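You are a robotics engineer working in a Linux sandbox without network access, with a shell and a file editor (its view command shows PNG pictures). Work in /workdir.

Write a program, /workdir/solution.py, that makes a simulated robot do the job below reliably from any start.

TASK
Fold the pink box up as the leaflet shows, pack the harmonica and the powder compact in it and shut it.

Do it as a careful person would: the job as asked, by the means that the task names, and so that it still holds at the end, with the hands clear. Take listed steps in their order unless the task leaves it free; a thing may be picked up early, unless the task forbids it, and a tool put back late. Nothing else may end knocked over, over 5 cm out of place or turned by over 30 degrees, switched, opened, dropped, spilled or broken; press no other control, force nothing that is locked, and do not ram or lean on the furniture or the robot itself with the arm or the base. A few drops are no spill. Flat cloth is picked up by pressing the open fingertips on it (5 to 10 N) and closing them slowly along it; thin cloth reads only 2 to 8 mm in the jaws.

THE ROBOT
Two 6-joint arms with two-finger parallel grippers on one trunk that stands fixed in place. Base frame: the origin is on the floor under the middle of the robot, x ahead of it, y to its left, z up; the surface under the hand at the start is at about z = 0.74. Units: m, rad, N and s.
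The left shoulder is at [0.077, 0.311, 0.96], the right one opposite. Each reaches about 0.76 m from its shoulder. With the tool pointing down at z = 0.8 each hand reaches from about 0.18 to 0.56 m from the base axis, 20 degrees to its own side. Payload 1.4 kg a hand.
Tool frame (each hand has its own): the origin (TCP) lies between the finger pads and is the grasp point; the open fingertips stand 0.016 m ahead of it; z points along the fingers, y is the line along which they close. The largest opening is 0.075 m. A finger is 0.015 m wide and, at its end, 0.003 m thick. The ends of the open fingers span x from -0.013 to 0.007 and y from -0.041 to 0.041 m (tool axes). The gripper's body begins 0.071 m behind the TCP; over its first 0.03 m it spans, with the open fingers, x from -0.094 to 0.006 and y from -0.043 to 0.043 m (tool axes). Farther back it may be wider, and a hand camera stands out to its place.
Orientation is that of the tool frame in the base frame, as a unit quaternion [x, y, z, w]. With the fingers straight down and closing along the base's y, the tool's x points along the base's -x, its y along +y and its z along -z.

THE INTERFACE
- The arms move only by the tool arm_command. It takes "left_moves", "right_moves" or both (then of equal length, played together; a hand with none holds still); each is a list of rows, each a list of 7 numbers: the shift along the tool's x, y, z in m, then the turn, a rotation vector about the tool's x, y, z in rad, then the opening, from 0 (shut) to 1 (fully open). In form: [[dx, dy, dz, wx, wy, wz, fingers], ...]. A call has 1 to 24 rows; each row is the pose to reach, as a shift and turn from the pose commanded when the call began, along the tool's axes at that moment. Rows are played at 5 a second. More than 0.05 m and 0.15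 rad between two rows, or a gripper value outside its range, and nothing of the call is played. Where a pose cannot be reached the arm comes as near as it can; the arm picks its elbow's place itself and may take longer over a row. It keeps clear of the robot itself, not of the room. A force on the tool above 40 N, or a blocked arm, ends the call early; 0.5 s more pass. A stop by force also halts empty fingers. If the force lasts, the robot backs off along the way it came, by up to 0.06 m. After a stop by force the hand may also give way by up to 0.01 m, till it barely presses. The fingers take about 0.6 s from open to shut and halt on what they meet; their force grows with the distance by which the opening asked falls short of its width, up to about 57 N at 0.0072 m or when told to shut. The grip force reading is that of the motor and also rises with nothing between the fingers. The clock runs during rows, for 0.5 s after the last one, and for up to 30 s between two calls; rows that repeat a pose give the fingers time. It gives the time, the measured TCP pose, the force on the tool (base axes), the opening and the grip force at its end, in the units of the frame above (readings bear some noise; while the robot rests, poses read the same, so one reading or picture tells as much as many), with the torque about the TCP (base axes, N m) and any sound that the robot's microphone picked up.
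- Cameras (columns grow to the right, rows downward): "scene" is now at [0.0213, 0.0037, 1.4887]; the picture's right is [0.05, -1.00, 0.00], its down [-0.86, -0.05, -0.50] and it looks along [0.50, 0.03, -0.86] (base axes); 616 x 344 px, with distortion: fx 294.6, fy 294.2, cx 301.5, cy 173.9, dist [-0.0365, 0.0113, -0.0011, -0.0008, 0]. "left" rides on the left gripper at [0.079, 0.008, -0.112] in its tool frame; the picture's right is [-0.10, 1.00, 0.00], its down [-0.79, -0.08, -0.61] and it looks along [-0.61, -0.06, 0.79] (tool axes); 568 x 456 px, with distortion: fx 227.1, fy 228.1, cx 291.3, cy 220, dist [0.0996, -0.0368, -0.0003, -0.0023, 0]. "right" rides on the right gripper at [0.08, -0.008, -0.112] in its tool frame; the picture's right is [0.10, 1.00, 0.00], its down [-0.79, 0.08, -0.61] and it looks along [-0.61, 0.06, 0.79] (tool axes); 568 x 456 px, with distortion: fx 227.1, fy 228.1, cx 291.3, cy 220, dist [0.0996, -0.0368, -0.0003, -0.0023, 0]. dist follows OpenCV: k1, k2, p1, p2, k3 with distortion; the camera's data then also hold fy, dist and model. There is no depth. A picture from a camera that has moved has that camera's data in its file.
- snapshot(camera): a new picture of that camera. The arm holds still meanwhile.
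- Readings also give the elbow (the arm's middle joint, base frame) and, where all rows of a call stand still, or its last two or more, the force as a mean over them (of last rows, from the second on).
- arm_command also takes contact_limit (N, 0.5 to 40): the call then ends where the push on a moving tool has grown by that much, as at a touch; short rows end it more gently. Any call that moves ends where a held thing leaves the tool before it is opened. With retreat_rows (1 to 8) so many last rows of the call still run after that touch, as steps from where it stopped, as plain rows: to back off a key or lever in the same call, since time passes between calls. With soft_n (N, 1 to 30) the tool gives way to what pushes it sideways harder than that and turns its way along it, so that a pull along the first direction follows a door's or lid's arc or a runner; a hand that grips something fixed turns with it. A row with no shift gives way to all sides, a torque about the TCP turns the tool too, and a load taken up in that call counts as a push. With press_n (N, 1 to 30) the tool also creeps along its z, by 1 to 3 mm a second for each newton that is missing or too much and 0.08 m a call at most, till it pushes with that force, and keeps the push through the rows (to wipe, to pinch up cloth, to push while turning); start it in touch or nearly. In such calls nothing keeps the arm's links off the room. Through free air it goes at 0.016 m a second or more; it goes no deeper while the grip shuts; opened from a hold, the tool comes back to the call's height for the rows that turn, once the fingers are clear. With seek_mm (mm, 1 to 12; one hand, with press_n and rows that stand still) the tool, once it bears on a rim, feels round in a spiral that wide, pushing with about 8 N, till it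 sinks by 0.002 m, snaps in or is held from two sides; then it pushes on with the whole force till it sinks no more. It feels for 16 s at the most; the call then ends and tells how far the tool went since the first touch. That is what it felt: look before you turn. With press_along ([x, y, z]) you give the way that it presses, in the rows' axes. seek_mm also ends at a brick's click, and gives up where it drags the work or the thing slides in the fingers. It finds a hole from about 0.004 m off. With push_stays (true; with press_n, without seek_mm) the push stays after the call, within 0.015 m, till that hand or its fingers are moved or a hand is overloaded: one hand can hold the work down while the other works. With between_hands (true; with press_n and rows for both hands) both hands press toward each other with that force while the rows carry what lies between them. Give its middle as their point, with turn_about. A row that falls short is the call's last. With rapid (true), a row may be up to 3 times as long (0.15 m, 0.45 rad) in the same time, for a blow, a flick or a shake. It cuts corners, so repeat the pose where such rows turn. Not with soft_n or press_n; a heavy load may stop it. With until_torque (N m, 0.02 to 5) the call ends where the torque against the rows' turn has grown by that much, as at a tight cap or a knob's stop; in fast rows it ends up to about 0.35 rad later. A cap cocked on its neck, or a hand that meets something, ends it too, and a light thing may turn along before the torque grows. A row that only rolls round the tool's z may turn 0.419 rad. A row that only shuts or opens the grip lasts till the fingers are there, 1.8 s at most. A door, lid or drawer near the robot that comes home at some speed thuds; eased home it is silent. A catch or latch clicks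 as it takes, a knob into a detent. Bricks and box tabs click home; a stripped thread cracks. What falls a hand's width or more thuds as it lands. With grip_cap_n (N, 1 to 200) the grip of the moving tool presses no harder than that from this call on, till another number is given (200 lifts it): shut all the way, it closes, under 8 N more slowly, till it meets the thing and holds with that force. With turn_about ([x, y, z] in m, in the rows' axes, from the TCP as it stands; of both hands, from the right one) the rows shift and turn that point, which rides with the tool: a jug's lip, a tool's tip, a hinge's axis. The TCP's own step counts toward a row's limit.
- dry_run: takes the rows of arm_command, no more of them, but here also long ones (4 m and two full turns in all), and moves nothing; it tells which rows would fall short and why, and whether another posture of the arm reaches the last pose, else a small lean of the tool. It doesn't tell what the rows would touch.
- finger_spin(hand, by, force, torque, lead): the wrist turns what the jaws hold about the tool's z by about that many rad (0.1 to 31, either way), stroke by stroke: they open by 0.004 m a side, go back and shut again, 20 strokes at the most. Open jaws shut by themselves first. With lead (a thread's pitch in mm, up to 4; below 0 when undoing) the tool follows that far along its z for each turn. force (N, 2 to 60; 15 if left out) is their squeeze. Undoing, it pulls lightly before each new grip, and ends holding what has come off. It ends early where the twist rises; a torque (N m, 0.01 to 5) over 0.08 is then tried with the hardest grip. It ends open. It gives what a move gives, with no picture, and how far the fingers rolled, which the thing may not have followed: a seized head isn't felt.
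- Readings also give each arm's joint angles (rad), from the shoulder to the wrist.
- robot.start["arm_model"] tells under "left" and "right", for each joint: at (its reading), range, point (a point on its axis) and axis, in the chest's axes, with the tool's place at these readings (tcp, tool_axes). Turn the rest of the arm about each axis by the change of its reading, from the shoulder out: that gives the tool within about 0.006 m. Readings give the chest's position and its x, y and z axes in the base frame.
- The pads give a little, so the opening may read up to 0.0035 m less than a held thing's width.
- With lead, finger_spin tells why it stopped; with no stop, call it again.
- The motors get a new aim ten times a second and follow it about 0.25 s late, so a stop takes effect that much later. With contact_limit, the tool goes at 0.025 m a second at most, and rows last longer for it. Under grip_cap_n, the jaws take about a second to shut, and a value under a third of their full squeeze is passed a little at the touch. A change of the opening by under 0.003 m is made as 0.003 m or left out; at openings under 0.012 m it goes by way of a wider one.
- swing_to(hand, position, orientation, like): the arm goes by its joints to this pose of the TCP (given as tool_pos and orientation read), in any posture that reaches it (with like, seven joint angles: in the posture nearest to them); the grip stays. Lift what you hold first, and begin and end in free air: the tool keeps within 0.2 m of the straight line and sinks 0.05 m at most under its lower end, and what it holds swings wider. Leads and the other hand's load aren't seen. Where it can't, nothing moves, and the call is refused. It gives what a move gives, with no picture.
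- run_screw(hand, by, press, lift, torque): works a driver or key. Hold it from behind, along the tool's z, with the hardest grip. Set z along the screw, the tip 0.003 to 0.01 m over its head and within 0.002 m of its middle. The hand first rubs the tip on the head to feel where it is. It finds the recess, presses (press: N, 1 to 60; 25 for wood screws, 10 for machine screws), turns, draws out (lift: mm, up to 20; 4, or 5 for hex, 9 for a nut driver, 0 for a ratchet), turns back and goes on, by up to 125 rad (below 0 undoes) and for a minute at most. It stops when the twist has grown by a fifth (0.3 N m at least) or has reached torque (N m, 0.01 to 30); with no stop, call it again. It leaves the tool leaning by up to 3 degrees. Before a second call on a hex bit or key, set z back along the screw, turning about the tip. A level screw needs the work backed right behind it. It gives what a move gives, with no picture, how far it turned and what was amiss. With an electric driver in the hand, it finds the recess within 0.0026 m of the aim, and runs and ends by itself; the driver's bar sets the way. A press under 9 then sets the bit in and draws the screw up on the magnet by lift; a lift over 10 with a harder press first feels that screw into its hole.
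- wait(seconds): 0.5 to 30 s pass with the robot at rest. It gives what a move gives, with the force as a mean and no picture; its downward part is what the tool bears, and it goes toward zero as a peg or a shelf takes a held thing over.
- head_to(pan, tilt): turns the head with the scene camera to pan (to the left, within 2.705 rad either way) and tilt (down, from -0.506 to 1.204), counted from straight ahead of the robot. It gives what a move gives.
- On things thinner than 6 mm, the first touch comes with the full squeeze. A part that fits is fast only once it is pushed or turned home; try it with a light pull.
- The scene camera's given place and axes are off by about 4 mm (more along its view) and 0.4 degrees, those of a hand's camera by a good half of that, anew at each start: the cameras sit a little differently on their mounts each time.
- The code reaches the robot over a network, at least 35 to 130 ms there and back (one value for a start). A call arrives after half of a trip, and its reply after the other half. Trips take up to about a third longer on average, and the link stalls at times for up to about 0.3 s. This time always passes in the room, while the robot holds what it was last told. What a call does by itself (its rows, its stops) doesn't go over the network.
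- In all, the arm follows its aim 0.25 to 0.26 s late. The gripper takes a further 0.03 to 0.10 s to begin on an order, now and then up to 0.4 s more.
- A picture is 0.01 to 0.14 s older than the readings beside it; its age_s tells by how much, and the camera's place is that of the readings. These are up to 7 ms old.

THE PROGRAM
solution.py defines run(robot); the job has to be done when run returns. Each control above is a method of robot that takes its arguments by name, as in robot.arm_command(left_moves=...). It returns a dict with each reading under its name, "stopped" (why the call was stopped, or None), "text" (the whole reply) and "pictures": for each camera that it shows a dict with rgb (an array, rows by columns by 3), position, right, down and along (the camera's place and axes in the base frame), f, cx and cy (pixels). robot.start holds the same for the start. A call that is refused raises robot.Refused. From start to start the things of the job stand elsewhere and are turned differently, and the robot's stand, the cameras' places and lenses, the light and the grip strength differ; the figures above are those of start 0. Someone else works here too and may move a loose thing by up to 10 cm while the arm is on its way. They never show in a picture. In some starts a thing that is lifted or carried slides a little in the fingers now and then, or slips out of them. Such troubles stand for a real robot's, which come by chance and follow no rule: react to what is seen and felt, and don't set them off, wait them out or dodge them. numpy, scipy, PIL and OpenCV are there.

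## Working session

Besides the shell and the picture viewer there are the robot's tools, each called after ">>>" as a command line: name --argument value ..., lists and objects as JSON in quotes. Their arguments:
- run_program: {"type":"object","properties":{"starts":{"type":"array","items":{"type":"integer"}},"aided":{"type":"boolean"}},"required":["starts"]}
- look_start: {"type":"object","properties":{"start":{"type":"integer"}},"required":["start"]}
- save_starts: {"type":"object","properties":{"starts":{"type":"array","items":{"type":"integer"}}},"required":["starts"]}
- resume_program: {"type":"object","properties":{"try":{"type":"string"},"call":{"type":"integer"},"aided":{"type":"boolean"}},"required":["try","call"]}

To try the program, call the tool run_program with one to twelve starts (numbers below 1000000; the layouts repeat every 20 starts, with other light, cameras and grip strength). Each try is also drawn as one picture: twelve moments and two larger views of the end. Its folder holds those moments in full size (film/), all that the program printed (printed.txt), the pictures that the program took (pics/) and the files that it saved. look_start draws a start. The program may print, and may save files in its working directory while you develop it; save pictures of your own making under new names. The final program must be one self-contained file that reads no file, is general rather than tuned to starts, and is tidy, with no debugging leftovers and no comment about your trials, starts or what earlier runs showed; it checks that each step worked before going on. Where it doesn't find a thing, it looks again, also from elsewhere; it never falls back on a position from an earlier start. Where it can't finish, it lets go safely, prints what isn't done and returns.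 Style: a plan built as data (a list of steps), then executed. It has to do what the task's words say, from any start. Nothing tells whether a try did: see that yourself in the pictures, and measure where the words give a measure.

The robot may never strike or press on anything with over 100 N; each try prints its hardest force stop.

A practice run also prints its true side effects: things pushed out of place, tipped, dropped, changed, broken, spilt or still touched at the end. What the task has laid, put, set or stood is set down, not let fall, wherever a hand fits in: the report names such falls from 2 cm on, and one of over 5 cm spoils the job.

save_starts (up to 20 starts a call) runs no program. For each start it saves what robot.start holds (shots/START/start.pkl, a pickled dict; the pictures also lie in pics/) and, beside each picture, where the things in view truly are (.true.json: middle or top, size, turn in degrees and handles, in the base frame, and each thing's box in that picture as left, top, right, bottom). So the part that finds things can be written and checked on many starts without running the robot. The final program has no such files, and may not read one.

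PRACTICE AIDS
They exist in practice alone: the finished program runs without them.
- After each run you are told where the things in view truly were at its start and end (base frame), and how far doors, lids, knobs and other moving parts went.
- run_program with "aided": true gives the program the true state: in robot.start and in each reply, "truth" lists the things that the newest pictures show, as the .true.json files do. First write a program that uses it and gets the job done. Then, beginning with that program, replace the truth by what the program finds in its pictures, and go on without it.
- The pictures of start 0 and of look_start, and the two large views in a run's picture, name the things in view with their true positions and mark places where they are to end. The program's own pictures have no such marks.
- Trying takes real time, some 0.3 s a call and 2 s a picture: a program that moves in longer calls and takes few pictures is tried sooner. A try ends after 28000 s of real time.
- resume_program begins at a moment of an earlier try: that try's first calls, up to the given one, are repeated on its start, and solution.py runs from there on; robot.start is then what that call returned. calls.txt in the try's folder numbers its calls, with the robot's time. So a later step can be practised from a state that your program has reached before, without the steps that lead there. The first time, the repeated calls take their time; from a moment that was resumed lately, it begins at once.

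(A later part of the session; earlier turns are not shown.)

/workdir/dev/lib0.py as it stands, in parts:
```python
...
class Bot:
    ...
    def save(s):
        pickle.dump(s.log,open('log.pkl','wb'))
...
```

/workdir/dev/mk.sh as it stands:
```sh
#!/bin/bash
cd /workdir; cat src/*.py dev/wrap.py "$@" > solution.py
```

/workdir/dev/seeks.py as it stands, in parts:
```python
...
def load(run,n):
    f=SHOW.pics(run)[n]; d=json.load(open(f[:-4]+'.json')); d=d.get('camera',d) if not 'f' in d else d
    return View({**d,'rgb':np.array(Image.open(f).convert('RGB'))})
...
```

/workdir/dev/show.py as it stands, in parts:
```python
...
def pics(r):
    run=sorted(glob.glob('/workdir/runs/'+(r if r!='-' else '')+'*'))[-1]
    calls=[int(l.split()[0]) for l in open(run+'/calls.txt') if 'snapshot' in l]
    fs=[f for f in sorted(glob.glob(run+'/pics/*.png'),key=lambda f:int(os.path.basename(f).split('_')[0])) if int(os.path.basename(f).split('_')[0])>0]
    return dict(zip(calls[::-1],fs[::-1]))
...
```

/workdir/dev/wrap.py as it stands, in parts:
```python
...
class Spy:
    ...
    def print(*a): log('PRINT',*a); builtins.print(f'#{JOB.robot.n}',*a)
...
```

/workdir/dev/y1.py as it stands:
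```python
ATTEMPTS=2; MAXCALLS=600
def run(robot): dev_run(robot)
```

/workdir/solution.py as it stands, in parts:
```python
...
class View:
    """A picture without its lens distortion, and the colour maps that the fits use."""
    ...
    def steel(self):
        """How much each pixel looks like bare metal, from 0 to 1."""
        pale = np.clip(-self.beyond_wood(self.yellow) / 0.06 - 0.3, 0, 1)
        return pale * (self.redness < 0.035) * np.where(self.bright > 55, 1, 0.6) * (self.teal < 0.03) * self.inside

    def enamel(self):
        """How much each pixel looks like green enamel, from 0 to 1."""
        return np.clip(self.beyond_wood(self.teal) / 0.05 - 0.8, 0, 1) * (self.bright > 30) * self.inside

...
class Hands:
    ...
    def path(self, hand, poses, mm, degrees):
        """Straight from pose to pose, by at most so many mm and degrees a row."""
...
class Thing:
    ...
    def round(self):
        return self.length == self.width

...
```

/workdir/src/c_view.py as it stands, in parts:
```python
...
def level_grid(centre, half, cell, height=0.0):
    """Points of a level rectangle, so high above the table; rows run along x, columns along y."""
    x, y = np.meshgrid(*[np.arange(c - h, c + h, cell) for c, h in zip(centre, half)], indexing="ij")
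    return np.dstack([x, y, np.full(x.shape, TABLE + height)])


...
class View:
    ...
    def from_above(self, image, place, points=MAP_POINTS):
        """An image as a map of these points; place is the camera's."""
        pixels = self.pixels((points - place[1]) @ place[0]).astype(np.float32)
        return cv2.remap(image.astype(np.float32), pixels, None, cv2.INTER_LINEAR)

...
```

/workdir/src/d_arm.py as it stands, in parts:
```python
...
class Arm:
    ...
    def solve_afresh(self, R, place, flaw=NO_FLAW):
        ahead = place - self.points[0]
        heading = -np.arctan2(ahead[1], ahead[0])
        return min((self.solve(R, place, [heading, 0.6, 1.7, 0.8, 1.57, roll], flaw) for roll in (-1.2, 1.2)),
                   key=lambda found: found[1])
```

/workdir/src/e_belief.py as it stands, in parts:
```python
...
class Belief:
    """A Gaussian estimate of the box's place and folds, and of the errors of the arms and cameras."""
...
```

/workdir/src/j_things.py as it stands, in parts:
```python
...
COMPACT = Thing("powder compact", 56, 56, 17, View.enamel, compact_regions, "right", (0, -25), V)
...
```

```bash
cd /workdir; cat dev/show.py; ls runs/099_start115 runs/099_start115/pics | tail -50 | tr '\n' ' '; echo; tail -62 runs/099_start115/calls.txt | cut -c1-170
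```

```text
"""show.py RUN call[:crop] ... (call numbers of snapshots); RUN:call picks from another run"""
import sys,glob,os
from PIL import Image
def pics(r):
    run=sorted(glob.glob('/workdir/runs/'+(r if r!='-' else '')+'*'))[-1]
    calls=[int(l.split()[0]) for l in open(run+'/calls.txt') if 'snapshot' in l]
    fs=[f for f in sorted(glob.glob(run+'/pics/*.png'),key=lambda f:int(os.path.basename(f).split('_')[0])) if int(os.path.basename(f).split('_')[0])>0]
    return dict(zip(calls[::-1],fs[::-1]))
if __name__=='__main__':
  if len(sys.argv)<3: print([f'{k}{os.path.basename(f).split("_")[1][0]}' for k,f in sorted(pics(sys.argv[1]).items())]); sys.exit()
  ims=[]
  for a in sys.argv[2:]:
    r,a=a.split('/') if '/' in a else (sys.argv[1],a)
    a,*crop=a.split(':'); f=pics(r)[int(a)]
    im=Image.open(f).convert('RGB')
    if crop: im=im.crop(tuple(map(int,crop[0].split(','))))
    elif 'scene' in f: im=im.crop((170,70,430,265))
    else: im=im.crop((40,0,528,366))
    ims.append(im.resize((480,int(480*im.height/im.width)),Image.LANCZOS))
  n=len(ims); c=min(n,3) if n!=4 else 2; h=max(i.height for i in ims)
  W=Image.new('RGB',(480*c,h*((n+c-1)//c)))
  for i,im in enumerate(ims): W.paste(im,(480*(i%c),h*(i//c)))
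  W.save('/workdir/v/a.png')
309_scene.json 309_scene.png 312_right.json 312_right.png 316_scene.json 316_scene.png 320_left.json 320_left.png 335_left.json 335_left.png 346_left.json 346_left.png 350_left.json 350_left.png 364_left.json 364_left.png 376_left.json 376_left.png 379_left.json 379_left.png 394_left.json 394_left.png 403_left.json 403_left.png 406_left.json 406_left.png 414_scene.json 414_scene.png 418_scene.json 418_scene.png 419_scene.json 419_scene.png 422_left.json 422_left.png 432_scene.json 432_scene.png 433_scene.json 433_scene.png 434_scene.json 434_scene.png 437_left.json 437_left.png 443_scene.json 443_scene.png 444_scene.json 444_scene.png 445_scene.json 445_scene.png 448_left.json 448_left.png 
347 619.4 s arm_command
348 621.1 s arm_command
349 622.5 s arm_command
350 624.0 s arm_command
351 625.2 s arm_command
352 625.4 s snapshot
353 626.7 s arm_command
354 629.0 s arm_command
355 634.6 s arm_command
356 635.4 s arm_command
357 636.4 s arm_command
358 637.7 s arm_command
359 641.3 s arm_command
360 642.9 s arm_command
361 643.1 s snapshot
362 646.4 s arm_command
363 647.4 s arm_command
364 647.6 s snapshot
365 649.1 s arm_command
366 653.0 s arm_command
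367 656.5 s arm_command
368 658.6 s arm_command
369 661.2 s arm_command
370 666.3 s arm_command
371 666.4 s snapshot
372 669.3 s arm_command
373 671.1 s arm_command
374 673.0 s arm_command
375 673.2 s snapshot
376 673.6 s snapshot
377 676.1 s arm_command
378 677.4 s arm_command
379 677.6 s snapshot
380 679.0 s arm_command
381 680.7 s arm_command
382 684.1 s arm_command
383 686.9 s arm_command
384 687.8 s swing_to
385 688.9 s arm_command
386 691.1 s arm_command
387 692.0 s swing_to
388 692.8 s swing_to
389 693.0 s snapshot
390 693.6 s snapshot
391 693.9 s snapshot
392 696.8 s arm_command
393 698.0 s arm_command
394 698.2 s snapshot
395 699.5 s arm_command
396 701.0 s arm_command
397 703.8 s arm_command
398 704.7 s swing_to
399 705.6 s swing_to
400 705.7 s snapshot
401 706.4 s snapshot
402 706.8 s snapshot
403 709.7 s arm_command
404 711.0 s arm_command
405 711.1 s snapshot
406 712.4 s arm_command
407 713.9 s arm_command
408 716.8 s arm_command
```

```bash
cd /workdir; python3 dev/show.py 099_start115 376:0,0,616,344 379:0,0,568,456 391:0,0,616,344 394:0,0,568,456 402:0,0,616,344 405:0,0,568,456; python3 dev/show.py 099_start115 | tail -c 200
```

```text
'271s', '274r', '278s', '282l', '296l', '307l', '310l', '324l', '335l', '338l', '352l', '361l', '364l', '371s', '375s', '376s', '379l', '389s', '390s', '391s', '394l', '400s', '401s', '402s', '405l']
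```

View /workdir/v/a.png

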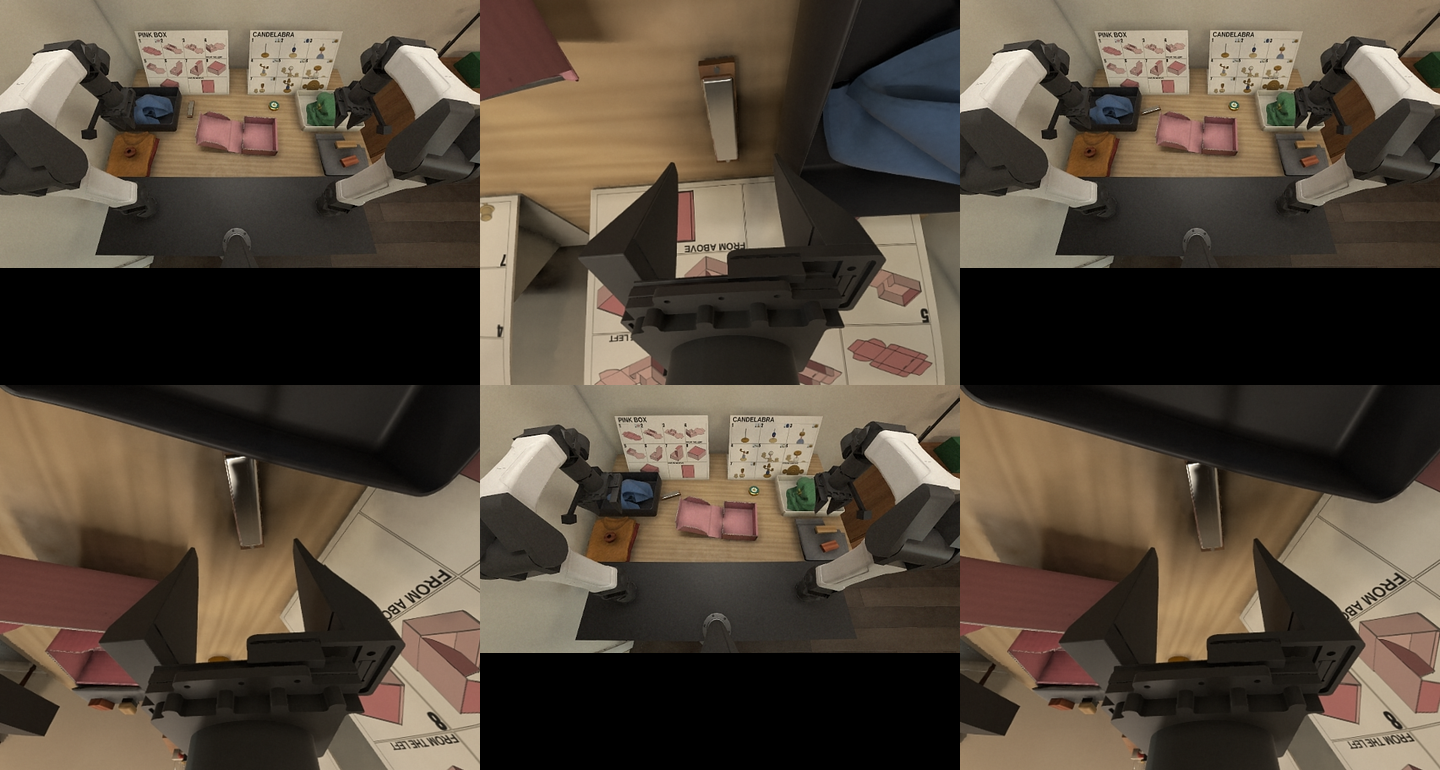

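```bash
cd /workdir; python3 dev/show.py 099_start100 | tail -c 200; grep -v arm_command runs/099_start100/calls.txt | tail -32 | tr '\n' ';'
```

```text
'337l', '344s', '348s', '349s', '352l', '359l', '365s', '366s', '367s', '368s', '371r', '377s', '378s', '379s', '382r', '386r', '390r', '394r', '399s', '400s', '401s', '404r', '408r', '412r', '416r']
311 533.7 s snapshot;325 554.1 s snapshot;334 571.1 s snapshot;337 575.5 s snapshot;344 593.3 s snapshot;348 600.0 s snapshot;349 600.3 s snapshot;352 605.1 s snapshot;359 619.7 s snapshot;365 630.9 s snapshot;366 631.2 s snapshot;367 631.5 s snapshot;368 631.6 s snapshot;371 637.7 s snapshot;375 644.8 s swing_to;376 645.6 s swing_to;377 645.7 s snapshot;378 646.3 s snapshot;379 646.5 s snapshot;382 652.6 s snapshot;386 658.1 s snapshot;390 663.6 s snapshot;394 669.0 s snapshot;397 674.7 s swing_to;398 675.5 s swing_to;399 675.6 s snapshot;400 676.1 s snapshot;401 676.3 s snapshot;404 682.4 s snapshot;408 687.9 s snapshot;412 693.5 s snapshot;416 699.3 s snapshot;
```

```bash
cd /workdir; python3 dev/show.py 099_start100 368:150,40,470,250 371:0,0,568,400 382:0,0,568,400 386:0,0,568,400 390:0,0,568,400 404:0,0,568,400
```

```text
(no output)
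```

View /workdir/v/a.png

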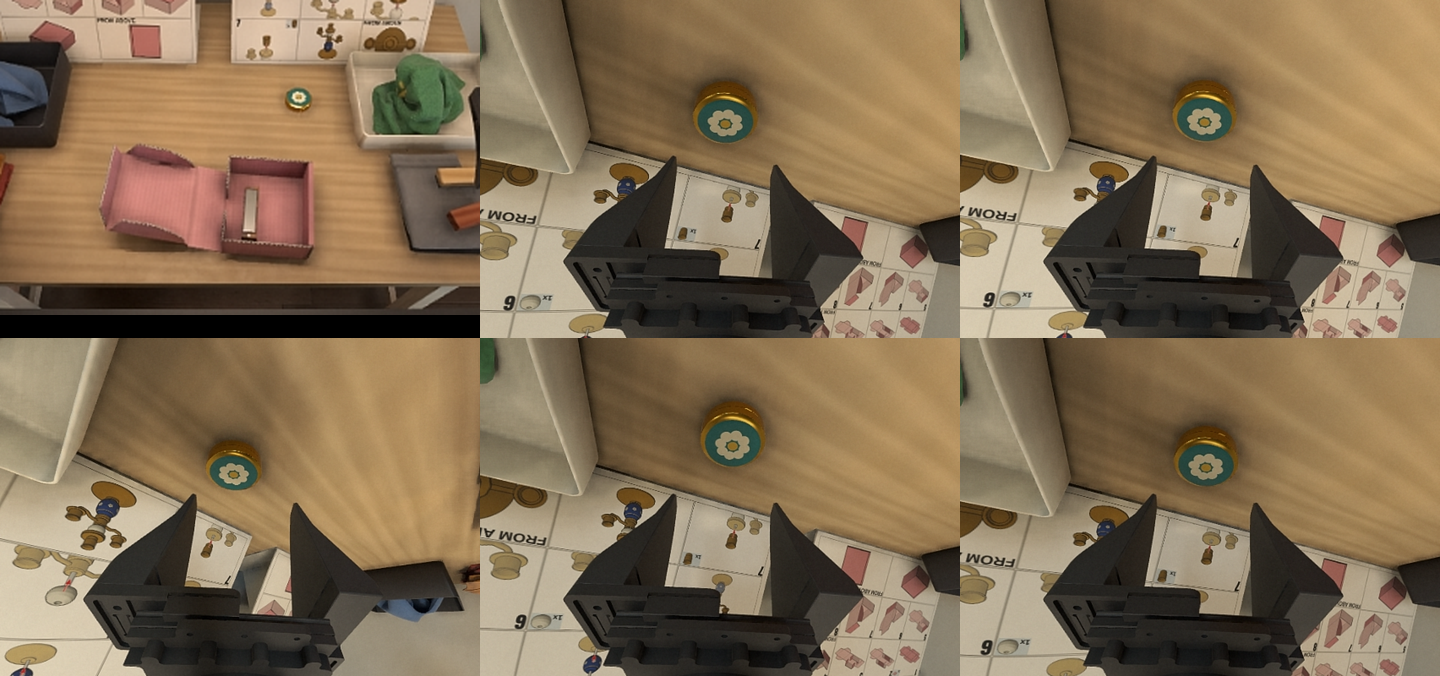

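```bash
cd /workdir; cat dev/seeks.py; cat runs/099_start100/pics/*right.json | tail -c 600; cat > /tmp/t1.py <<'E'
import sys,json,glob; sys.path[:0]=['/workdir','/workdir/dev']
from solution import *
from show import pics
from PIL import Image
def view(run,call):
    f=pics(run)[call]; j=json.load(open(f[:-4]+'.json')); j['rgb']=np.array(Image.open(f).convert('RGB')); return View(j)
if __name__=='__main__':
  ims=[]
  for run,c in(('099_start100',371),('099_start100',386),('099_start115',394)):
    v=view(run,c); print(run,c,[np.round(np.percentile(m[20:140,200:500],[5,50,95]),2) for m in(v.yellow,v.redness,v.teal,v.bright)])
    ims.append(np.dstack([(v.card_or_wood>0)*255,(v.card_or_wood<0)*160,(v.enamel() if c!=394 else v.steel())*255]).astype(np.uint8)[:360])
  Image.fromarray(np.hstack(ims)).resize((1400,296)).save('/workdir/v/a.png')
E
python3 /tmp/t1.py
```

```text
"""seeks.py run call thing : offline seek with nominal camera"""
from redo import *
import json
def load(run,n):
    f=SHOW.pics(run)[n]; d=json.load(open(f[:-4]+'.json')); d=d.get('camera',d) if not 'f' in d else d
    return View({**d,'rgb':np.array(Image.open(f).convert('RGB'))})
def score(thing,view,centre,half,floor=0):
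    src=open('/workdir/src/j_things.py').read(); import textwrap
    s=textwrap.dedent(src[src.index('    def seek'):src.index('HARMONICA =')]).replace('return np.array(best[1:]) if','return np.array(best) if 1 or'); D=dict(G); exec(s,D)
    return D['seek'](thing,view,view.place,centre,half,floor)*(100,1000,1000,57.3)
if __name__=='__main__':
    for run,n,c in(('081_start2',382,(.38,.05)),('081_start2',367,(.52,.28)),('081_start2',238,(.49,.26)),('081_start2',379,(.45,.03)),('081_start2',364,(.45,.03))):
        v=load(run,n); print(run,n,score(HARMONICA,v,c,(.11,.11) if v.width<600 else (.27,.44)))
    v=load('081_start2',382); Image.fromarray(np.hstack([v.rgb.clip(0,255),np.dstack([v.steel()*255,(v.card_or_wood>0)*255,(v.card_or_wood<0)*155])]).astype(np.uint8)).save('/workdir/v/a.png')
, 0], "model": "radial", "age_s": 0.016}{"position": [0.5101, -0.2011, 0.8732], "right": [-0.4356, 0.8994, -0.0359], "down": [0.4202, 0.2385, 0.8755], "along": [0.7961, 0.3662, -0.4819], "f": 227.1, "cx": 291.3, "cy": 220.0, "fy": 228.1, "dist": [0.0996, -0.0368, -0.0003, -0.0023, 0], "model": "radial", "age_s": 0.03}{"position": [0.4787, -0.1246, 0.8888], "right": [0.2539, 0.9668, -0.0294], "down": [0.4481, -0.0907, 0.8894], "along": [0.8572, -0.2389, -0.4562], "f": 227.1, "cx": 291.3, "cy": 220.0, "fy": 228.1, "dist": [0.0996, -0.0368, -0.0003, -0.0023, 0], "model": "radial", "age_s": 0.046}099_start100 371 [array([0.25, 0.27, 0.3 ]), array([-0.06, -0.03, -0.02]), array([-0.11, -0.1 , -0.09]), array([ 59.08, 115.45, 138.56])]
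099_start100 386 [array([0.26, 0.27, 0.29]), array([-0.03, -0.03, -0.02]), array([-0.11, -0.1 , -0.09]), array([ 78.41, 119.35, 143.13])]
099_start115 394 [array([0.01, 0.06, 0.24]), array([-0.02, -0.  ,  0.02]), array([-0.11, -0.03, -0.02]), array([  9.53,  32.12, 106.28])]
```

View /workdir/v/a.png

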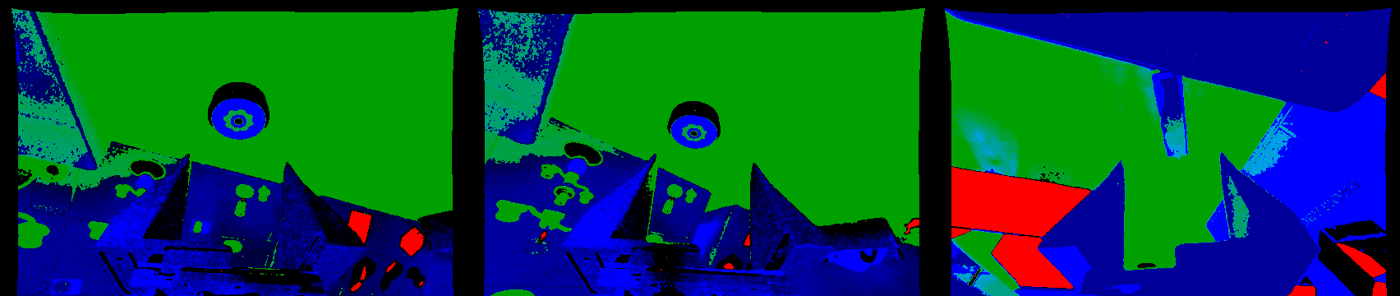

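```bash
cd /workdir; cat > /tmp/t2.py <<'E'
from t1 import *
import textwrap,solution
src=open('/workdir/src/j_things.py').read()
s=textwrap.dedent(src[src.index('    def seek'):src.index('HARMONICA =')]).replace('return np.array(best[1:]) if','return np.array(best) if 1 or'); D=dict(solution.__dict__); exec(s,D)
for c in (368,371,379,382,386,390,394,404,408,412,416):
    v=view('099_start100',c); print(c,np.round(D['seek'](COMPACT,v,v.place,(.628,-.155),(.11,.11))*(100,1000,1000,1)),np.round(D['seek'](COMPACT,v,v.place,(.628,-.155),(.02,.02))*(100,1000,1000,1)))
v=view('099_start100',371); P=level_grid((.628,-.155),(.12,.12),.001,.017)
Image.fromarray(np.hstack([v.from_above(v.rgb,v.place,P),np.dstack([v.from_above(m,v.place,P)*255 for m in (v.enamel(),v.card_or_wood<0,np.clip(v.teal*5,0,1))])]).clip(0,255).astype(np.uint8)).resize((960,480)).save('/workdir/v/a.png')
E
cd /tmp; python3 t2.py
```

```text
368 [  85.  632. -145.    0.] [  85.  632. -145.    0.]
371 [  55.  601. -158.    0.] [  46.  606. -158.    0.]
379 [  85.  632. -145.    0.] [  85.  632. -145.    0.]
382 [  68.  611. -155.    0.] [  68.  611. -155.    0.]
386 [  74.  634. -151.    0.] [  74.  633. -151.    0.]
390 [  64.  608. -157.    0.] [  65.  606. -157.    0.]
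394 [  76.  634. -151.    0.] [  76.  633. -151.    0.]
404 [  59.  604. -158.    0.] [  56.  606. -158.    0.]
408 [  80.  634. -149.    0.] [  80.  633. -149.    0.]
412 [  54.  602. -161.    0.] [  49.  606. -161.    0.]
416 [  80.  634. -149.    0.] [  80.  633. -149.    0.]
```

View /workdir/v/a.png

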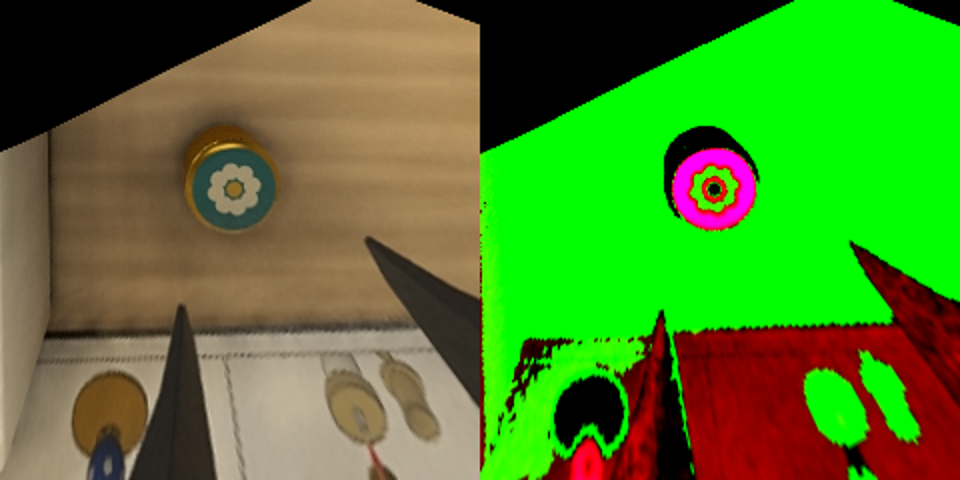

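```bash
cd /workdir; for d in runs/098_*; do echo $d $(awk '/^== (21|22)/{p=1} /^== 23/{p=0} p' $d/log.txt | grep -E "seek|best_grasp|take:(1[89]|2)" | sed -E 's/ +/ /g; s/ o \[.*gap/ gap/; s/#[0-9]+ take:[0-9]+ . at \[[^]]*\]//' | tr '\n' ' ' | cut -c1-520); python3 - $d <<'E'
import sys,re
t=open(sys.argv[1]+'/log.txt').read(); t=t[:t.index('== 21')] if '== 21' in t else t
print('     true',re.findall(r'harm\[[^\]]*\]y-?\d+',t)[-1:],re.findall(r'powd\[[^\]]*\]',t)[-1:])
E
done 2>&1 | cut -c1-420
```

```text
runs/098_start43 seek [585. 155.5 55. ] best_grasp (55, 16, -14) seek [589. 156.5 53.3] off [1 0 3] gap 58.8 g0 off [0 1 0] gap 28.3 g21 seek [ 372. -120.5 175.3] seek [ 580.5 -269. 0. ] best_grasp (-20, 16, 0) seek [ 583. -271. 0.] off [-1 -2 1] gap 74.9 g0 off [-1 -2 1] gap 54.9 g22 seek [ 373.5 -173. 0. ]
     true ['harm[588. 159. 749.]y-125'] ['powd[ 582. -267.  748.]']
runs/098_start47 seek [585. 304. 103.1] best_grasp (-77, 24, 7) seek [592. 308. 103.1] off [1 0 2] gap 59.5 g0 off [-2 -1 3] gap 26.9 g21 seek [364.5 40. 0. ] seek [597. -78.5 0. ] best_grasp (20, 24, 0) seek [602.5 -76. 0. ] off [0 0 2] gap 74.5 g0 off [1 1 3] gap 54.9 g22 seek [366. -18.5 0. ]
     true ['harm[581. 310. 749.]y-76'] ['powd[593. -73. 748.]']
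runs/098_start48 seek [577.5 251.5 0. ] best_grasp (0, 16, 0) seek [578.5 255.5 0. ] off [-1 1 0] gap 58.7 g0 off [0 1 0] gap 26.5 g21 seek [372. -39.5 -5.2] seek [ 562.5 -152. 0. ] best_grasp (40, 16, 0) seek [ 565. -151. 0.] off [-1 2 1] gap 75.1 g0 off [ 0 1 -1] gap 54.9 g23 seek [369. -99.5 0. ]
     true ['harm[581. 255. 749.]y-178'] ['powd[ 563. -150.  748.]']
runs/098_start51 seek [553.5 133. 89.4] best_grasp (-91, 24, 0) seek [557.5 131. 89.4] off [ 2 -2 3] gap 58.9 g0 off [ 2 -2 0] gap 26.4 g24 seek [367.5 -74. 175.3] seek [ 576. -185. 0.] best_grasp (20, 24, 0) seek [ 580. -184. 0.] off [0 1 3] gap 74.7 g0 off [1 0 3] gap 55.0 g20 seek [ 373.5 -132.5 0. ]
     true ['harm[558. 134. 749.]y-90'] ['powd[ 578. -184.  748.]']
runs/098_start53 seek [579. 203.5 153. ] best_grasp (-27, 16, 0) seek [584.5 204.5 149.6] off [2 0 2] gap 59.2 g0 off [1 0 1] gap 26.5 g23 seek [364.5 -77. 175.3] seek [ 573. -246.5 0. ] best_grasp (-40, 24, 0) seek [ 575.5 -250. 0. ] off [-1 -1 3] gap 74.5 g0 off [ 0 -1 3] gap 55.1 g19 seek [ 373.5 -132.5 0. ]
     true ['harm[581. 203. 749.]y152'] ['powd[ 572. -249.  748.]']
runs/098_start54 seek [541.5 206.5 132.4] best_grasp (-48, 8, 0) seek [547. 207.5 135.8] off [-2 0 0] gap 59.2 g0 off [ 0 2 -1] gap 26.5 g20 seek [369. -44. 175.3] seek [ 591. -155. 0.] best_grasp (0, 24, 0) seek [ 593.5 -154. 0. ] off [0 0 3] gap 74.8 g0 off [ 0 -1 2] gap 55.0 g21 seek [370.5 -98. 0. ]
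     true ['harm[551. 212. 749.]y135'] ['powd[ 597. -151.  748.]']
runs/098_start55
     true ['harm[534. 226. 749.]y-171'] ['powd[ 565. -183.  748.]']
runs/098_start57 seek [553.5 143.5 89.4] best_grasp (-91, 16, 7) seek [559. 143. 89.4] off [ 0 -1 1] gap 59.1 g0 off [1 0 2] gap 27.2 g21 seek [372. -78.5 175.3] seek [ 562.5 -233. 0. ] best_grasp (0, 16, 0) seek [ 563.5 -233.5 0. ] off [0 0 1] gap 74.7 g0 off [ 1 -1 1] gap 54.9 g21 seek [ 372. -135.5 0. ]
     true ['harm[552. 146. 749.]y-91'] ['powd[ 559. -231.  748.]']
runs/098_start58 seek [520.5 245.5 135.8] best_grasp (-44, 8, 0) seek [527.5 251. 135.8] off [ 1 -1 1] gap 59.4 g0 off [ 1 0 -1] gap 26.4 g24 seek [369. -35. -3.4] seek [ 535.5 -200. 0. ] best_grasp (20, 8, 0) seek [ 538. -200.5 0. ] off [-1 1 0] gap 74.5 g0 off [-1 1 -2] gap 54.8 g24 seek [367.5 -92. 0. ]
     true ['harm[536. 247. 749.]y-45'] ['powd[ 546. -201.  748.]']
runs/098_start59 seek [598.5 215.5 89.4] best_grasp (89, 8, -14) seek [604. 219.5 89.4] off [0 2 0] gap 58.9 g0 off [0 1 1] gap 28.1 g21 seek [372. -42.5 173.6] seek [ 639. -206. 0.] best_grasp (-20, 24, 0) seek [ 647.5 -203.5 0. ] off [ 0 -1 3] gap 74.2 g0 off [ 1 -2 4] gap 55.1 g21 seek [366. -99.5 0. ]
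     true ['harm[604. 217. 749.]y-88'] ['powd[ 641. -204.  748.]']
```

```bash
cd /workdir; ls shots | tr '\n' ' '; cat > /tmp/t3.py <<'E'
from t1 import *
import pickle
np.set_printoptions(precision=2,suppress=True,linewidth=200)
start=pickle.load(open('/workdir/shots/0/start.pkl','rb')); b=Belief(start); arm=b.arms['right']; ax,off=b.mounts['right']
print(arm.low,arm.high)
for c in (371,382,386,390,394,404,408,412):
    v=view('099_start100',c); R=v.place[0]@ax.T; p=v.place[1]-R@off; q,m=arm.solve_afresh(R,p); print(c,np.round(p*1000),R[:,2],q,round(m*1000,1))
ims=[]
for c in (371,386,390,394):
    v=view('099_start100',c); P=level_grid((.628,-.155),(.14,.16),.001,0); ims.append(v.from_above(v.rgb,v.place,P))
Image.fromarray(np.hstack(ims).clip(0,255).astype(np.uint8)).save('/workdir/v/a.png')
E
cd /tmp; python3 t3.py
```

```text
0 1 10 11 12 13 14 15 16 17 18 19 2 3 4 5 6 7 8 9 [-2.58 -1.54  0.03 -1.54  0.03 -2.06] [3.02 2.06 3.05 1.54 3.11 2.06]
371 [ 612. -151.  799.] [ 0.36  0.14 -0.92] [ 0.26  1.21  0.66  0.87  1.53 -0.09] 0.0
382 [ 615. -150.  807.] [ 0.37  0.15 -0.92] [ 0.26  1.21  0.64  0.88  1.52 -0.09] 0.0
386 [ 599. -162.  825.] [ 0.33  0.27 -0.9 ] [ 0.23  1.04  0.89  0.81  1.38 -0.45] 0.0
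390 [ 621. -154.  814.] [ 0.39  0.14 -0.91] [ 0.25  1.22  0.59  0.9   1.53 -0.1 ] 0.0
394 [ 596. -163.  825.] [ 0.41  0.14 -0.9 ] [ 0.25  0.99  0.99  0.71  1.53 -0.1 ] 0.0
404 [ 612. -152.  797.] [ 0.36  0.14 -0.92] [ 0.26  1.22  0.64  0.88  1.52 -0.1 ] 0.0
408 [ 590. -160.  824.] [ 0.43  0.01 -0.9 ] [0.27 0.98 1.01 0.72 1.68 0.25] 0.0
412 [ 617. -152.  803.] [ 0.37  0.14 -0.92] [ 0.25  1.23  0.6   0.9   1.52 -0.1 ] 0.0
```

View /workdir/v/a.png

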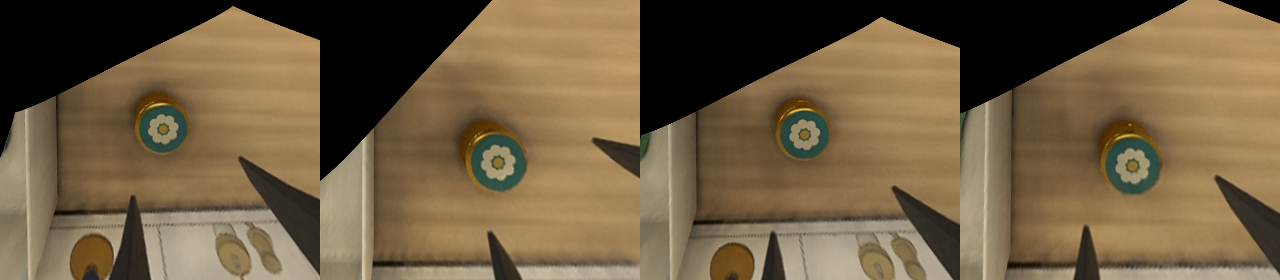

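```bash
cd /workdir; cp solution.py dev/clean_099.py; dev/mk.sh dev/y1.py
```

```text
(no output)
```

>>> run_program --starts '[100,115]' --aided true

```text
start 100: the program ran to its end; ended at 784 s after 455 calls; force stops 1, the hardest at 40 N; side effects: none; picture: runs/100_start100/film.png
truly, at the start (base frame, m): pink box middle [0.389, -0.023, 0.741], turned 36.0 degrees; harmonica middle [0.61, 0.224, 0.749], turned -73.0 degrees; pink box inside top [0.388, -0.022, 0.743], turned 36.0 degrees; powder compact middle [0.628, -0.155, 0.748], turned -79.0 degrees; cedar ring middle [0.385, 0.505, 0.79], turned -81.0 degrees; folded orange t-shirt middle [0.386, 0.51, 0.771], turned -89.0 degrees; pink box left front ear middle [0.36, -0.171, 0.741], turned to -0.0 degrees (shut 90.0, open 0.0); folded red t-shirt middle [0.385, 0.502, 0.75], turned -91.0 degrees; pink box left side middle [0.299, -0.089, 0.741], turned to 0.0 degrees (shut 90.0, open 0.0); pink box front wall middle [0.452, -0.109, 0.741], turned to -0.0 degrees (shut 90.0, open 0.0); pink box wall top middle [0.471, -0.135, 0.741], turned to -0.0 degrees (shut 90.0, open 0.0); pink box inner wall middle [0.49, -0.162, 0.741], turned to -0.0 degrees (shut 90.0, open 0.0); pink box left back ear middle [0.239, -0.006, 0.741], turned to 0.0 degrees (shut 90.0, open 0.0); pink box right front ear middle [0.539, -0.04, 0.741], turned to -0.0 degrees (shut 90.0, open 0.0); cedar block middle [0.345, -0.435, 0.779], turned -73.0 degrees; folded grey shorts middle [0.386, -0.432, 0.763], turned -89.0 degrees
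truly, at the end (base frame, m): pink box middle [0.369, -0.075, 0.741], turned -4.0 degrees; harmonica middle [0.365, -0.046, 0.752], turned -4.0 degrees; cedar block middle [0.345, -0.435, 0.779], turned -73.0 degrees; brush middle [0.42, -0.435, 0.784], turned -88.0 degrees; folded grey shorts middle [0.386, -0.432, 0.763], turned -89.0 degrees; cedar ring middle [0.385, 0.505, 0.79], turned -81.0 degrees; folded black shorts middle [0.373, -0.442, 0.747], turned -91.0 degrees; folded orange t-shirt middle [0.386, 0.51, 0.771], turned -89.0 degrees; pink box wall top middle [0.364, -0.148, 0.801], turned to 88.6 degrees (shut 90.0, open 0.0); folded red t-shirt middle [0.385, 0.502, 0.75], turned -91.0 degrees; pink box left front ear middle [0.312, -0.144, 0.771], turned to 89.6 degrees (shut 90.0, open 0.0); pink box front wall middle [0.364, -0.152, 0.771], turned to 89.5 degrees (shut 90.0, open 0.0); pink box inner wall middle [0.364, -0.145, 0.772], turned to 90.7 degrees (shut 90.0, open 0.0); pink box lid flap middle [0.365, -0.14, 0.776], turned to 87.7 degrees (shut 90.0, open 0.0); pink box lid middle [0.37, -0.068, 0.8], turned to 92.1 degrees (shut 90.0, open 0.0); pink box left lid wing middle [0.293, -0.066, 0.778], turned to 91.3 degrees (shut 90.0, open 0.0)
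truly, parts that move: pink box left front ear turns from 90 (shut) to 0 (open) degrees: -0 at the start, -33.4 to 162.3 on the way, 89.6 at the end; pink box left side turns from 90 (shut) to 0 (open) degrees: 0 at the start, 0 to 150.8 on the way, 89.7 at the end; pink box front wall turns from 90 (shut) to 0 (open) degrees: -0 at the start, -1.4 to 90.7 on the way, 89.5 at the end; pink box wall top turns from 90 (shut) to 0 (open) degrees: -0 at the start, -0.4 to 91.5 on the way, 88.6 at the end; pink box inner wall turns from 90 (shut) to 0 (open) degrees: -0 at the start, -0 to 106.6 on the way, 90.7 at the end; pink box left back ear turns from 90 (shut) to 0 (open) degrees: 0 at the start, -33.6 to 172.1 on the way, 90.5 at the end; pink box right front ear turns from 90 (shut) to 0 (open) degrees: -0 at the start, -34.5 to 156.8 on the way, 89.6 at the end; pink box right lid wing turns from 90 (shut) to 0 (open) degrees: 0 at the start, 0 to 172 on the way, 97.6 at the end
#92 Trouble while trying to fold the far side up: the left arm was stopped: stopped in row 1 (left hand): the force on the tool passed its limit at 40 N (the readings are from after the stop); the commanded pose is now the measured one
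#394 Trouble while trying to pack the powder compact: the powder compact is not where it was
#454 reached the end 454

start 115: the program ran to its end; ended at 783 s after 437 calls; force stops 0; side effects: none; picture: runs/100_start115/film.png
truly, at the start (base frame, m): pink box middle [0.346, 0.005, 0.741], turned 11.0 degrees; harmonica middle [0.534, 0.226, 0.749], turned -171.0 degrees; pink box inside top [0.346, 0.007, 0.743], turned 11.0 degrees; powder compact middle [0.552, -0.183, 0.748], turned -84.0 degrees; brush middle [0.32, -0.485, 0.784], turned -88.0 degrees; cedar ring middle [0.285, 0.455, 0.79], turned -81.0 degrees; cedar block middle [0.245, -0.485, 0.779], turned -73.0 degrees; folded grey shorts middle [0.286, -0.482, 0.763], turned -89.0 degrees; folded orange t-shirt middle [0.286, 0.46, 0.771], turned -89.0 degrees; folded black shorts middle [0.273, -0.492, 0.747], turned -91.0 degrees; folded red t-shirt middle [0.285, 0.452, 0.75], turned -91.0 degrees; green t-shirt middle [0.52, -0.451, 0.776], its own corners (two of the hem, then the upper outer ends) [[0.441, -0.455, 0.745], [0.513, -0.447, 0.745], [0.569, -0.549, 0.745], [0.465, -0.374, 0.745]], the middle of its top edge [0.604, -0.474, 0.749], 21% lying open; white tray middle [0.517, -0.46, 0.765], turned -90.0 degrees; pink box lid flap middle [0.287, 0.303, 0.741], turned to 0.0 degrees (shut 90.0, open 0.0); blue shorts middle [0.521, 0.43, 0.775], its own corners (two of the hem, then the upper outer ends) [[0.472, 0.446, 0.745], [0.514, 0.33, 0.745], [0.555, 0.378, 0.745], [0.552, 0.423, 0.745]], the middle of its top edge [0.615, 0.459, 0.749], 26% lying open; tub middle [0.517, 0.43, 0.777], turned -90.0 degrees
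truly, at the end (base frame, m): pink box middle [0.37, -0.103, 0.741], turned -4.0 degrees; harmonica middle [0.368, -0.073, 0.752], turned 177.0 degrees; powder compact middle [0.365, -0.127, 0.751], turned 3.0 degrees; cedar ring middle [0.285, 0.455, 0.79], turned -81.0 degrees; folded orange t-shirt middle [0.286, 0.46, 0.771], turned -89.0 degrees; brush middle [0.32, -0.485, 0.784], turned -88.0 degrees; cedar block middle [0.245, -0.485, 0.779], turned -73.0 degrees; folded red t-shirt middle [0.285, 0.452, 0.75], turned -91.0 degrees; folded grey shorts middle [0.286, -0.482, 0.763], turned -89.0 degrees; pink box wall top middle [0.365, -0.176, 0.801], turned to 82.9 degrees (shut 90.0, open 0.0); folded black shorts middle [0.273, -0.492, 0.747], turned -91.0 degrees; pink box left front ear middle [0.313, -0.172, 0.771], turned to 89.6 degrees (shut 90.0, open 0.0); pink box front wall middle [0.365, -0.179, 0.771], turned to 89.6 degrees (shut 90.0, open 0.0); pink box inner wall middle [0.366, -0.172, 0.772], turned to 96.4 degrees (shut 90.0, open 0.0); pink box lid flap middle [0.366, -0.168, 0.776], turned to 87.9 degrees (shut 90.0, open 0.0); blue shorts middle [0.521, 0.43, 0.775], its own corners (two of the hem, then the upper outer ends) [[0.472, 0.446, 0.745], [0.514, 0.33, 0.745], [0.555, 0.378, 0.745], [0.552, 0.423, 0.745]], the middle of its top edge [0.615, 0.459, 0.749], 26% lying open
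truly, parts that move: pink box lid flap turns from 90 (shut) to 0 (open) degrees: 0 at the start, 0 to 141.2 on the way, 87.9 at the end; pink box inner wall turns from 90 (shut) to 0 (open) degrees: -0 at the start, -0 to 99.5 on the way, 96.4 at the end; pink box lid turns from 90 (shut) to 0 (open) degrees: 0 at the start, -4.7 to 92.2 on the way, 92 at the end; pink box right lid wing turns from 90 (shut) to 0 (open) degrees: 0 at the start, 0 to 172 on the way, 97.5 at the end; pink box left lid wing turns from 90 (shut) to 0 (open) degrees: 0 at the start, 0 to 172 on the way, 91.5 at the end; pink box back wall turns from 90 (shut) to 0 (open) degrees: -0 at the start, -1.1 to 90.5 on the way, 87.9 at the end; pink box right back ear turns from 90 (shut) to 0 (open) degrees: 0 at the start, -32.3 to 172.1 on the way, 89.5 at the end; pink box right side turns from 90 (shut) to 0 (open) degrees: -0 at the start, -0 to 150.3 on the way, 89.7 at the end
#436 reached the end 436
```

```bash
cd /workdir; awk '/^== 22/{p=1} /^== 23/{p=0} p' runs/100_start100/log.txt | cut -c1-130 | grep -v swing_to; awk '/^== 21/{p=1} /^== 22/{p=0} p' runs/100_start115/log.txt | cut -c1-130; python3 - <<'E'
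import pickle,glob,numpy as np
np.set_printoptions(precision=1,suppress=True,linewidth=200)
for r in ('100_start100','100_start115'):
  f=sorted(glob.glob(f'runs/{r}/state_*.pkl'),key=lambda f:int(f.split('_')[-1][:-4]))[-3]; s=pickle.load(open(f,'rb')); m=s['mean'][23:45].reshape(2,11); print(f,np.c_[np.degrees(m[:,:6]),m[:,6:9]*1000,np.degrees(m[:,9:])])
E
```

```text
== 22 pack the powder compact @389 t=670.3
    seek [ 631.5 -156.5    0. ]
#391 s(253, 292) box(366,-77,-5) err[ 3.5 -2.8  0.3] w-=91/101
    best_grasp (20, 24, 0)
#393 take:5 r at [259 -57  50] off [ -8  -2 -19] o [-1  2  0] F [7 2 0] gap 74.7 g0
    seek None
PRINT Trouble while trying to pack the powder compact: the powder compact is not where it was
#395 let_go:7 r at [253 -60  44] off [-5 -2 -5] o [0 1 0] F [-12  -5   0] gap 74.7 g0
#396 let_go:8 r at [256 -88 121] off [-1  0 -4] o [0 0 0] F [ 8  3 -1] gap 74.7 g0
#400 s(260, 294) box(366,-77,-5) err[ 3.5 -2.8  0.3] w-=91/101
    seek [ 631.5 -156.5    0. ]
#402 s(251, 286) box(366,-77,-5) err[ 3.5 -2.9  0.3] w-=91/101
    best_grasp (20, 24, 0)
#404 take:5 r at [259 -57  49] off [ -9  -2 -21] o [-1  3  0] F [ 6  2 -1] gap 74.7 g0
    seek [ 604.  -164.5    0. ]
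#406 take:11 r at [266 -55 124] off [-1  0 -5] o [0 0 0] F [-8 -3  0] gap 74.7 g0
    best_grasp (-20, 24, 0)
#408 take:5 r at [239 -67  67] off [-1 -1 -3] o [0 0 0] F [0 0 0] gap 74.7 g0
    seek [ 636.5 -156.     0. ]
#410 take:11 r at [241 -66 126] off [ 0 -1 -4] o [0 0 0] F [-10  -5  -2] gap 74.7 g0
    best_grasp (20, 24, 0)
#412 take:5 r at [273 -53  73] off [1 1 3] o [0 0 0] F [-7 -1  2] gap 74.7 g0
    seek [ 637.5 -158.     0. ]
#414 take:17 r at [272 -55  27] off [-2  1 -1] o [0 0 0] F [0 0 3] gap 74.7 g0
#415 take:19 r at [273 -56   7] off [0 0 2] o [0 0 0] F [-1  0  1] gap 74.7 g0
#416 take:21 r at [274 -57   7] off [ 1 -1  2] o [0 0 0] F [-2 -1  2] gap 54.7 g22
#417 carry:4 r at [266 -61 119] off [ -8  -4 -17] o [-1  2  0] F [-1 -1 -3] gap 54.7 g23
#419 pack:8 r at [ -2 -26  93] off [-2 -1 -3] o [-1  1  0] F [ 0 -1  1] gap 54.7 g23
#420 r(83, 127) box(366,-77,-5) err[4.8 2.7 0.8] w-=91/101 powd[ 362. -110.  836.]y-14
#421 set_down:4 r at [ -2 -27  21] off [-2 -2 -2] o [0 0 0] F [0 0 1] gap 54.7 g22
#422 set_down:7 r at [ -4 -28   9] off [-4 -3  1] o [-1  1  0] F [-2 -1  5] gap 54.7 g22
#423 set_down:8 r at [ -5 -26   9] off [-5 -1  1] o [0 1 0] F [-2 -1  3] gap 70.2 g0
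#424 set_down:10 r at [  2 -25 119] off [2 0 2] o [0 0 0] F [ 0  0 -2] gap 70.4 g0
#426 s(249, 295) box(368,-77,-4) err[ 3.6 -2.9 -0.5] w-=91/101 powd[ 365. -105.  751.]y-13
    seek [ 367.5 -105.5    0. ]
== 21 pack the harmonica @368 t=657.4
#369 let_go:7 r at [ 29 -76  26] off [ 0 -1  0] o [0 0 0] F [ 1 -1 -1] gap 40.6 g0
#370 let_go:8 r at [  29 -107  124] off [ 1 -2 -1] o [0 0 0] F [ 0  1 -2] gap 40.6 g0
    seek [534. 226.   0.]
#373 s(217, 293) box(370,-105,-4) err[-0.4 -5.4 -0.4] rim=82/88 inner=97/92
    best_grasp (0, 16, 0)
#375 take:5 l at [139 347  70] off [ 1 -1  1] o [0 0 0] F [-1  0  2] gap 74.9 g0
    seek [539.5 228.5   0. ]
#377 take:17 l at [143 351  28] off [-1  0  0] o [0 0 0] F [-5  1  1] gap 59.1 g0
#378 take:19 l at [143 351   5] off [0 0 1] o [0 0 0] F [-1  0  2] gap 59.1 g0
#379 take:21 l at [144 352   4] off [0 1 0] o [0 0 0] F [-2  0  2] gap 26.4 g20
#380 carry:4 l at [143 353 137] off [-1  1 -4] o [0 1 0] F [10 -2 -1] gap 26.4 g21
#382 pack:8 l at [-1 27 96] off [-1 -2  1] o [0 0 0] F [-1 -1  2] gap 26.4 g20
#383 l(115, 138) box(370,-105,-4) err[ 2.8 -6.5 -0.1] rim=82/88 inner=97/92 w-=92/101 harm[366. -79. 840.]y176
#384 set_down:4 l at [-2 29 21] off [-2  0 -2] o [0 0 0] F [0 0 0] gap 26.4 g20
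#385 set_down:7 l at [-3 30  8] off [-3  1  1] o [0 0 0] F [ 2 -2  5] gap 26.4 g20
#386 set_down:8 l at [-2 32  9] off [-2  3  1] o [1 0 0] F [-1  1  2] gap 40.6 g0
#387 set_down:10 l at [  1  31 114] off [ 1  2 -3] o [0 0 0] F [-1  2 -3] gap 40.6 g0
#389 s(224, 288) box(370,-106,-4) err[-0.  -6.2 -0.4] rim=82/88 inner=97/92 harm[368. -78. 752.]y176
    seek [367.5 -81.5 175.3]
runs/100_start100/state_389.pkl [[  0.5   0.1   0.1  -3.3   2.2   1.6 -10.9   0.4   2.5   0.2  -0.4]
 [ -0.7   0.2   1.    0.8  -0.7   0.1  10.5   0.6   3.2  -0.4  -0.7]]
runs/100_start115/state_390.pkl [[-0.6 -0.3  0.6 -1.5 -1.7  2.6 -4.1  0.2  0.4  0.5 -0.3]
 [-1.2  0.1  0.4  2.  -2.6  2.4  9.4 -6.3  2.1 -0.6 -0. ]]
```

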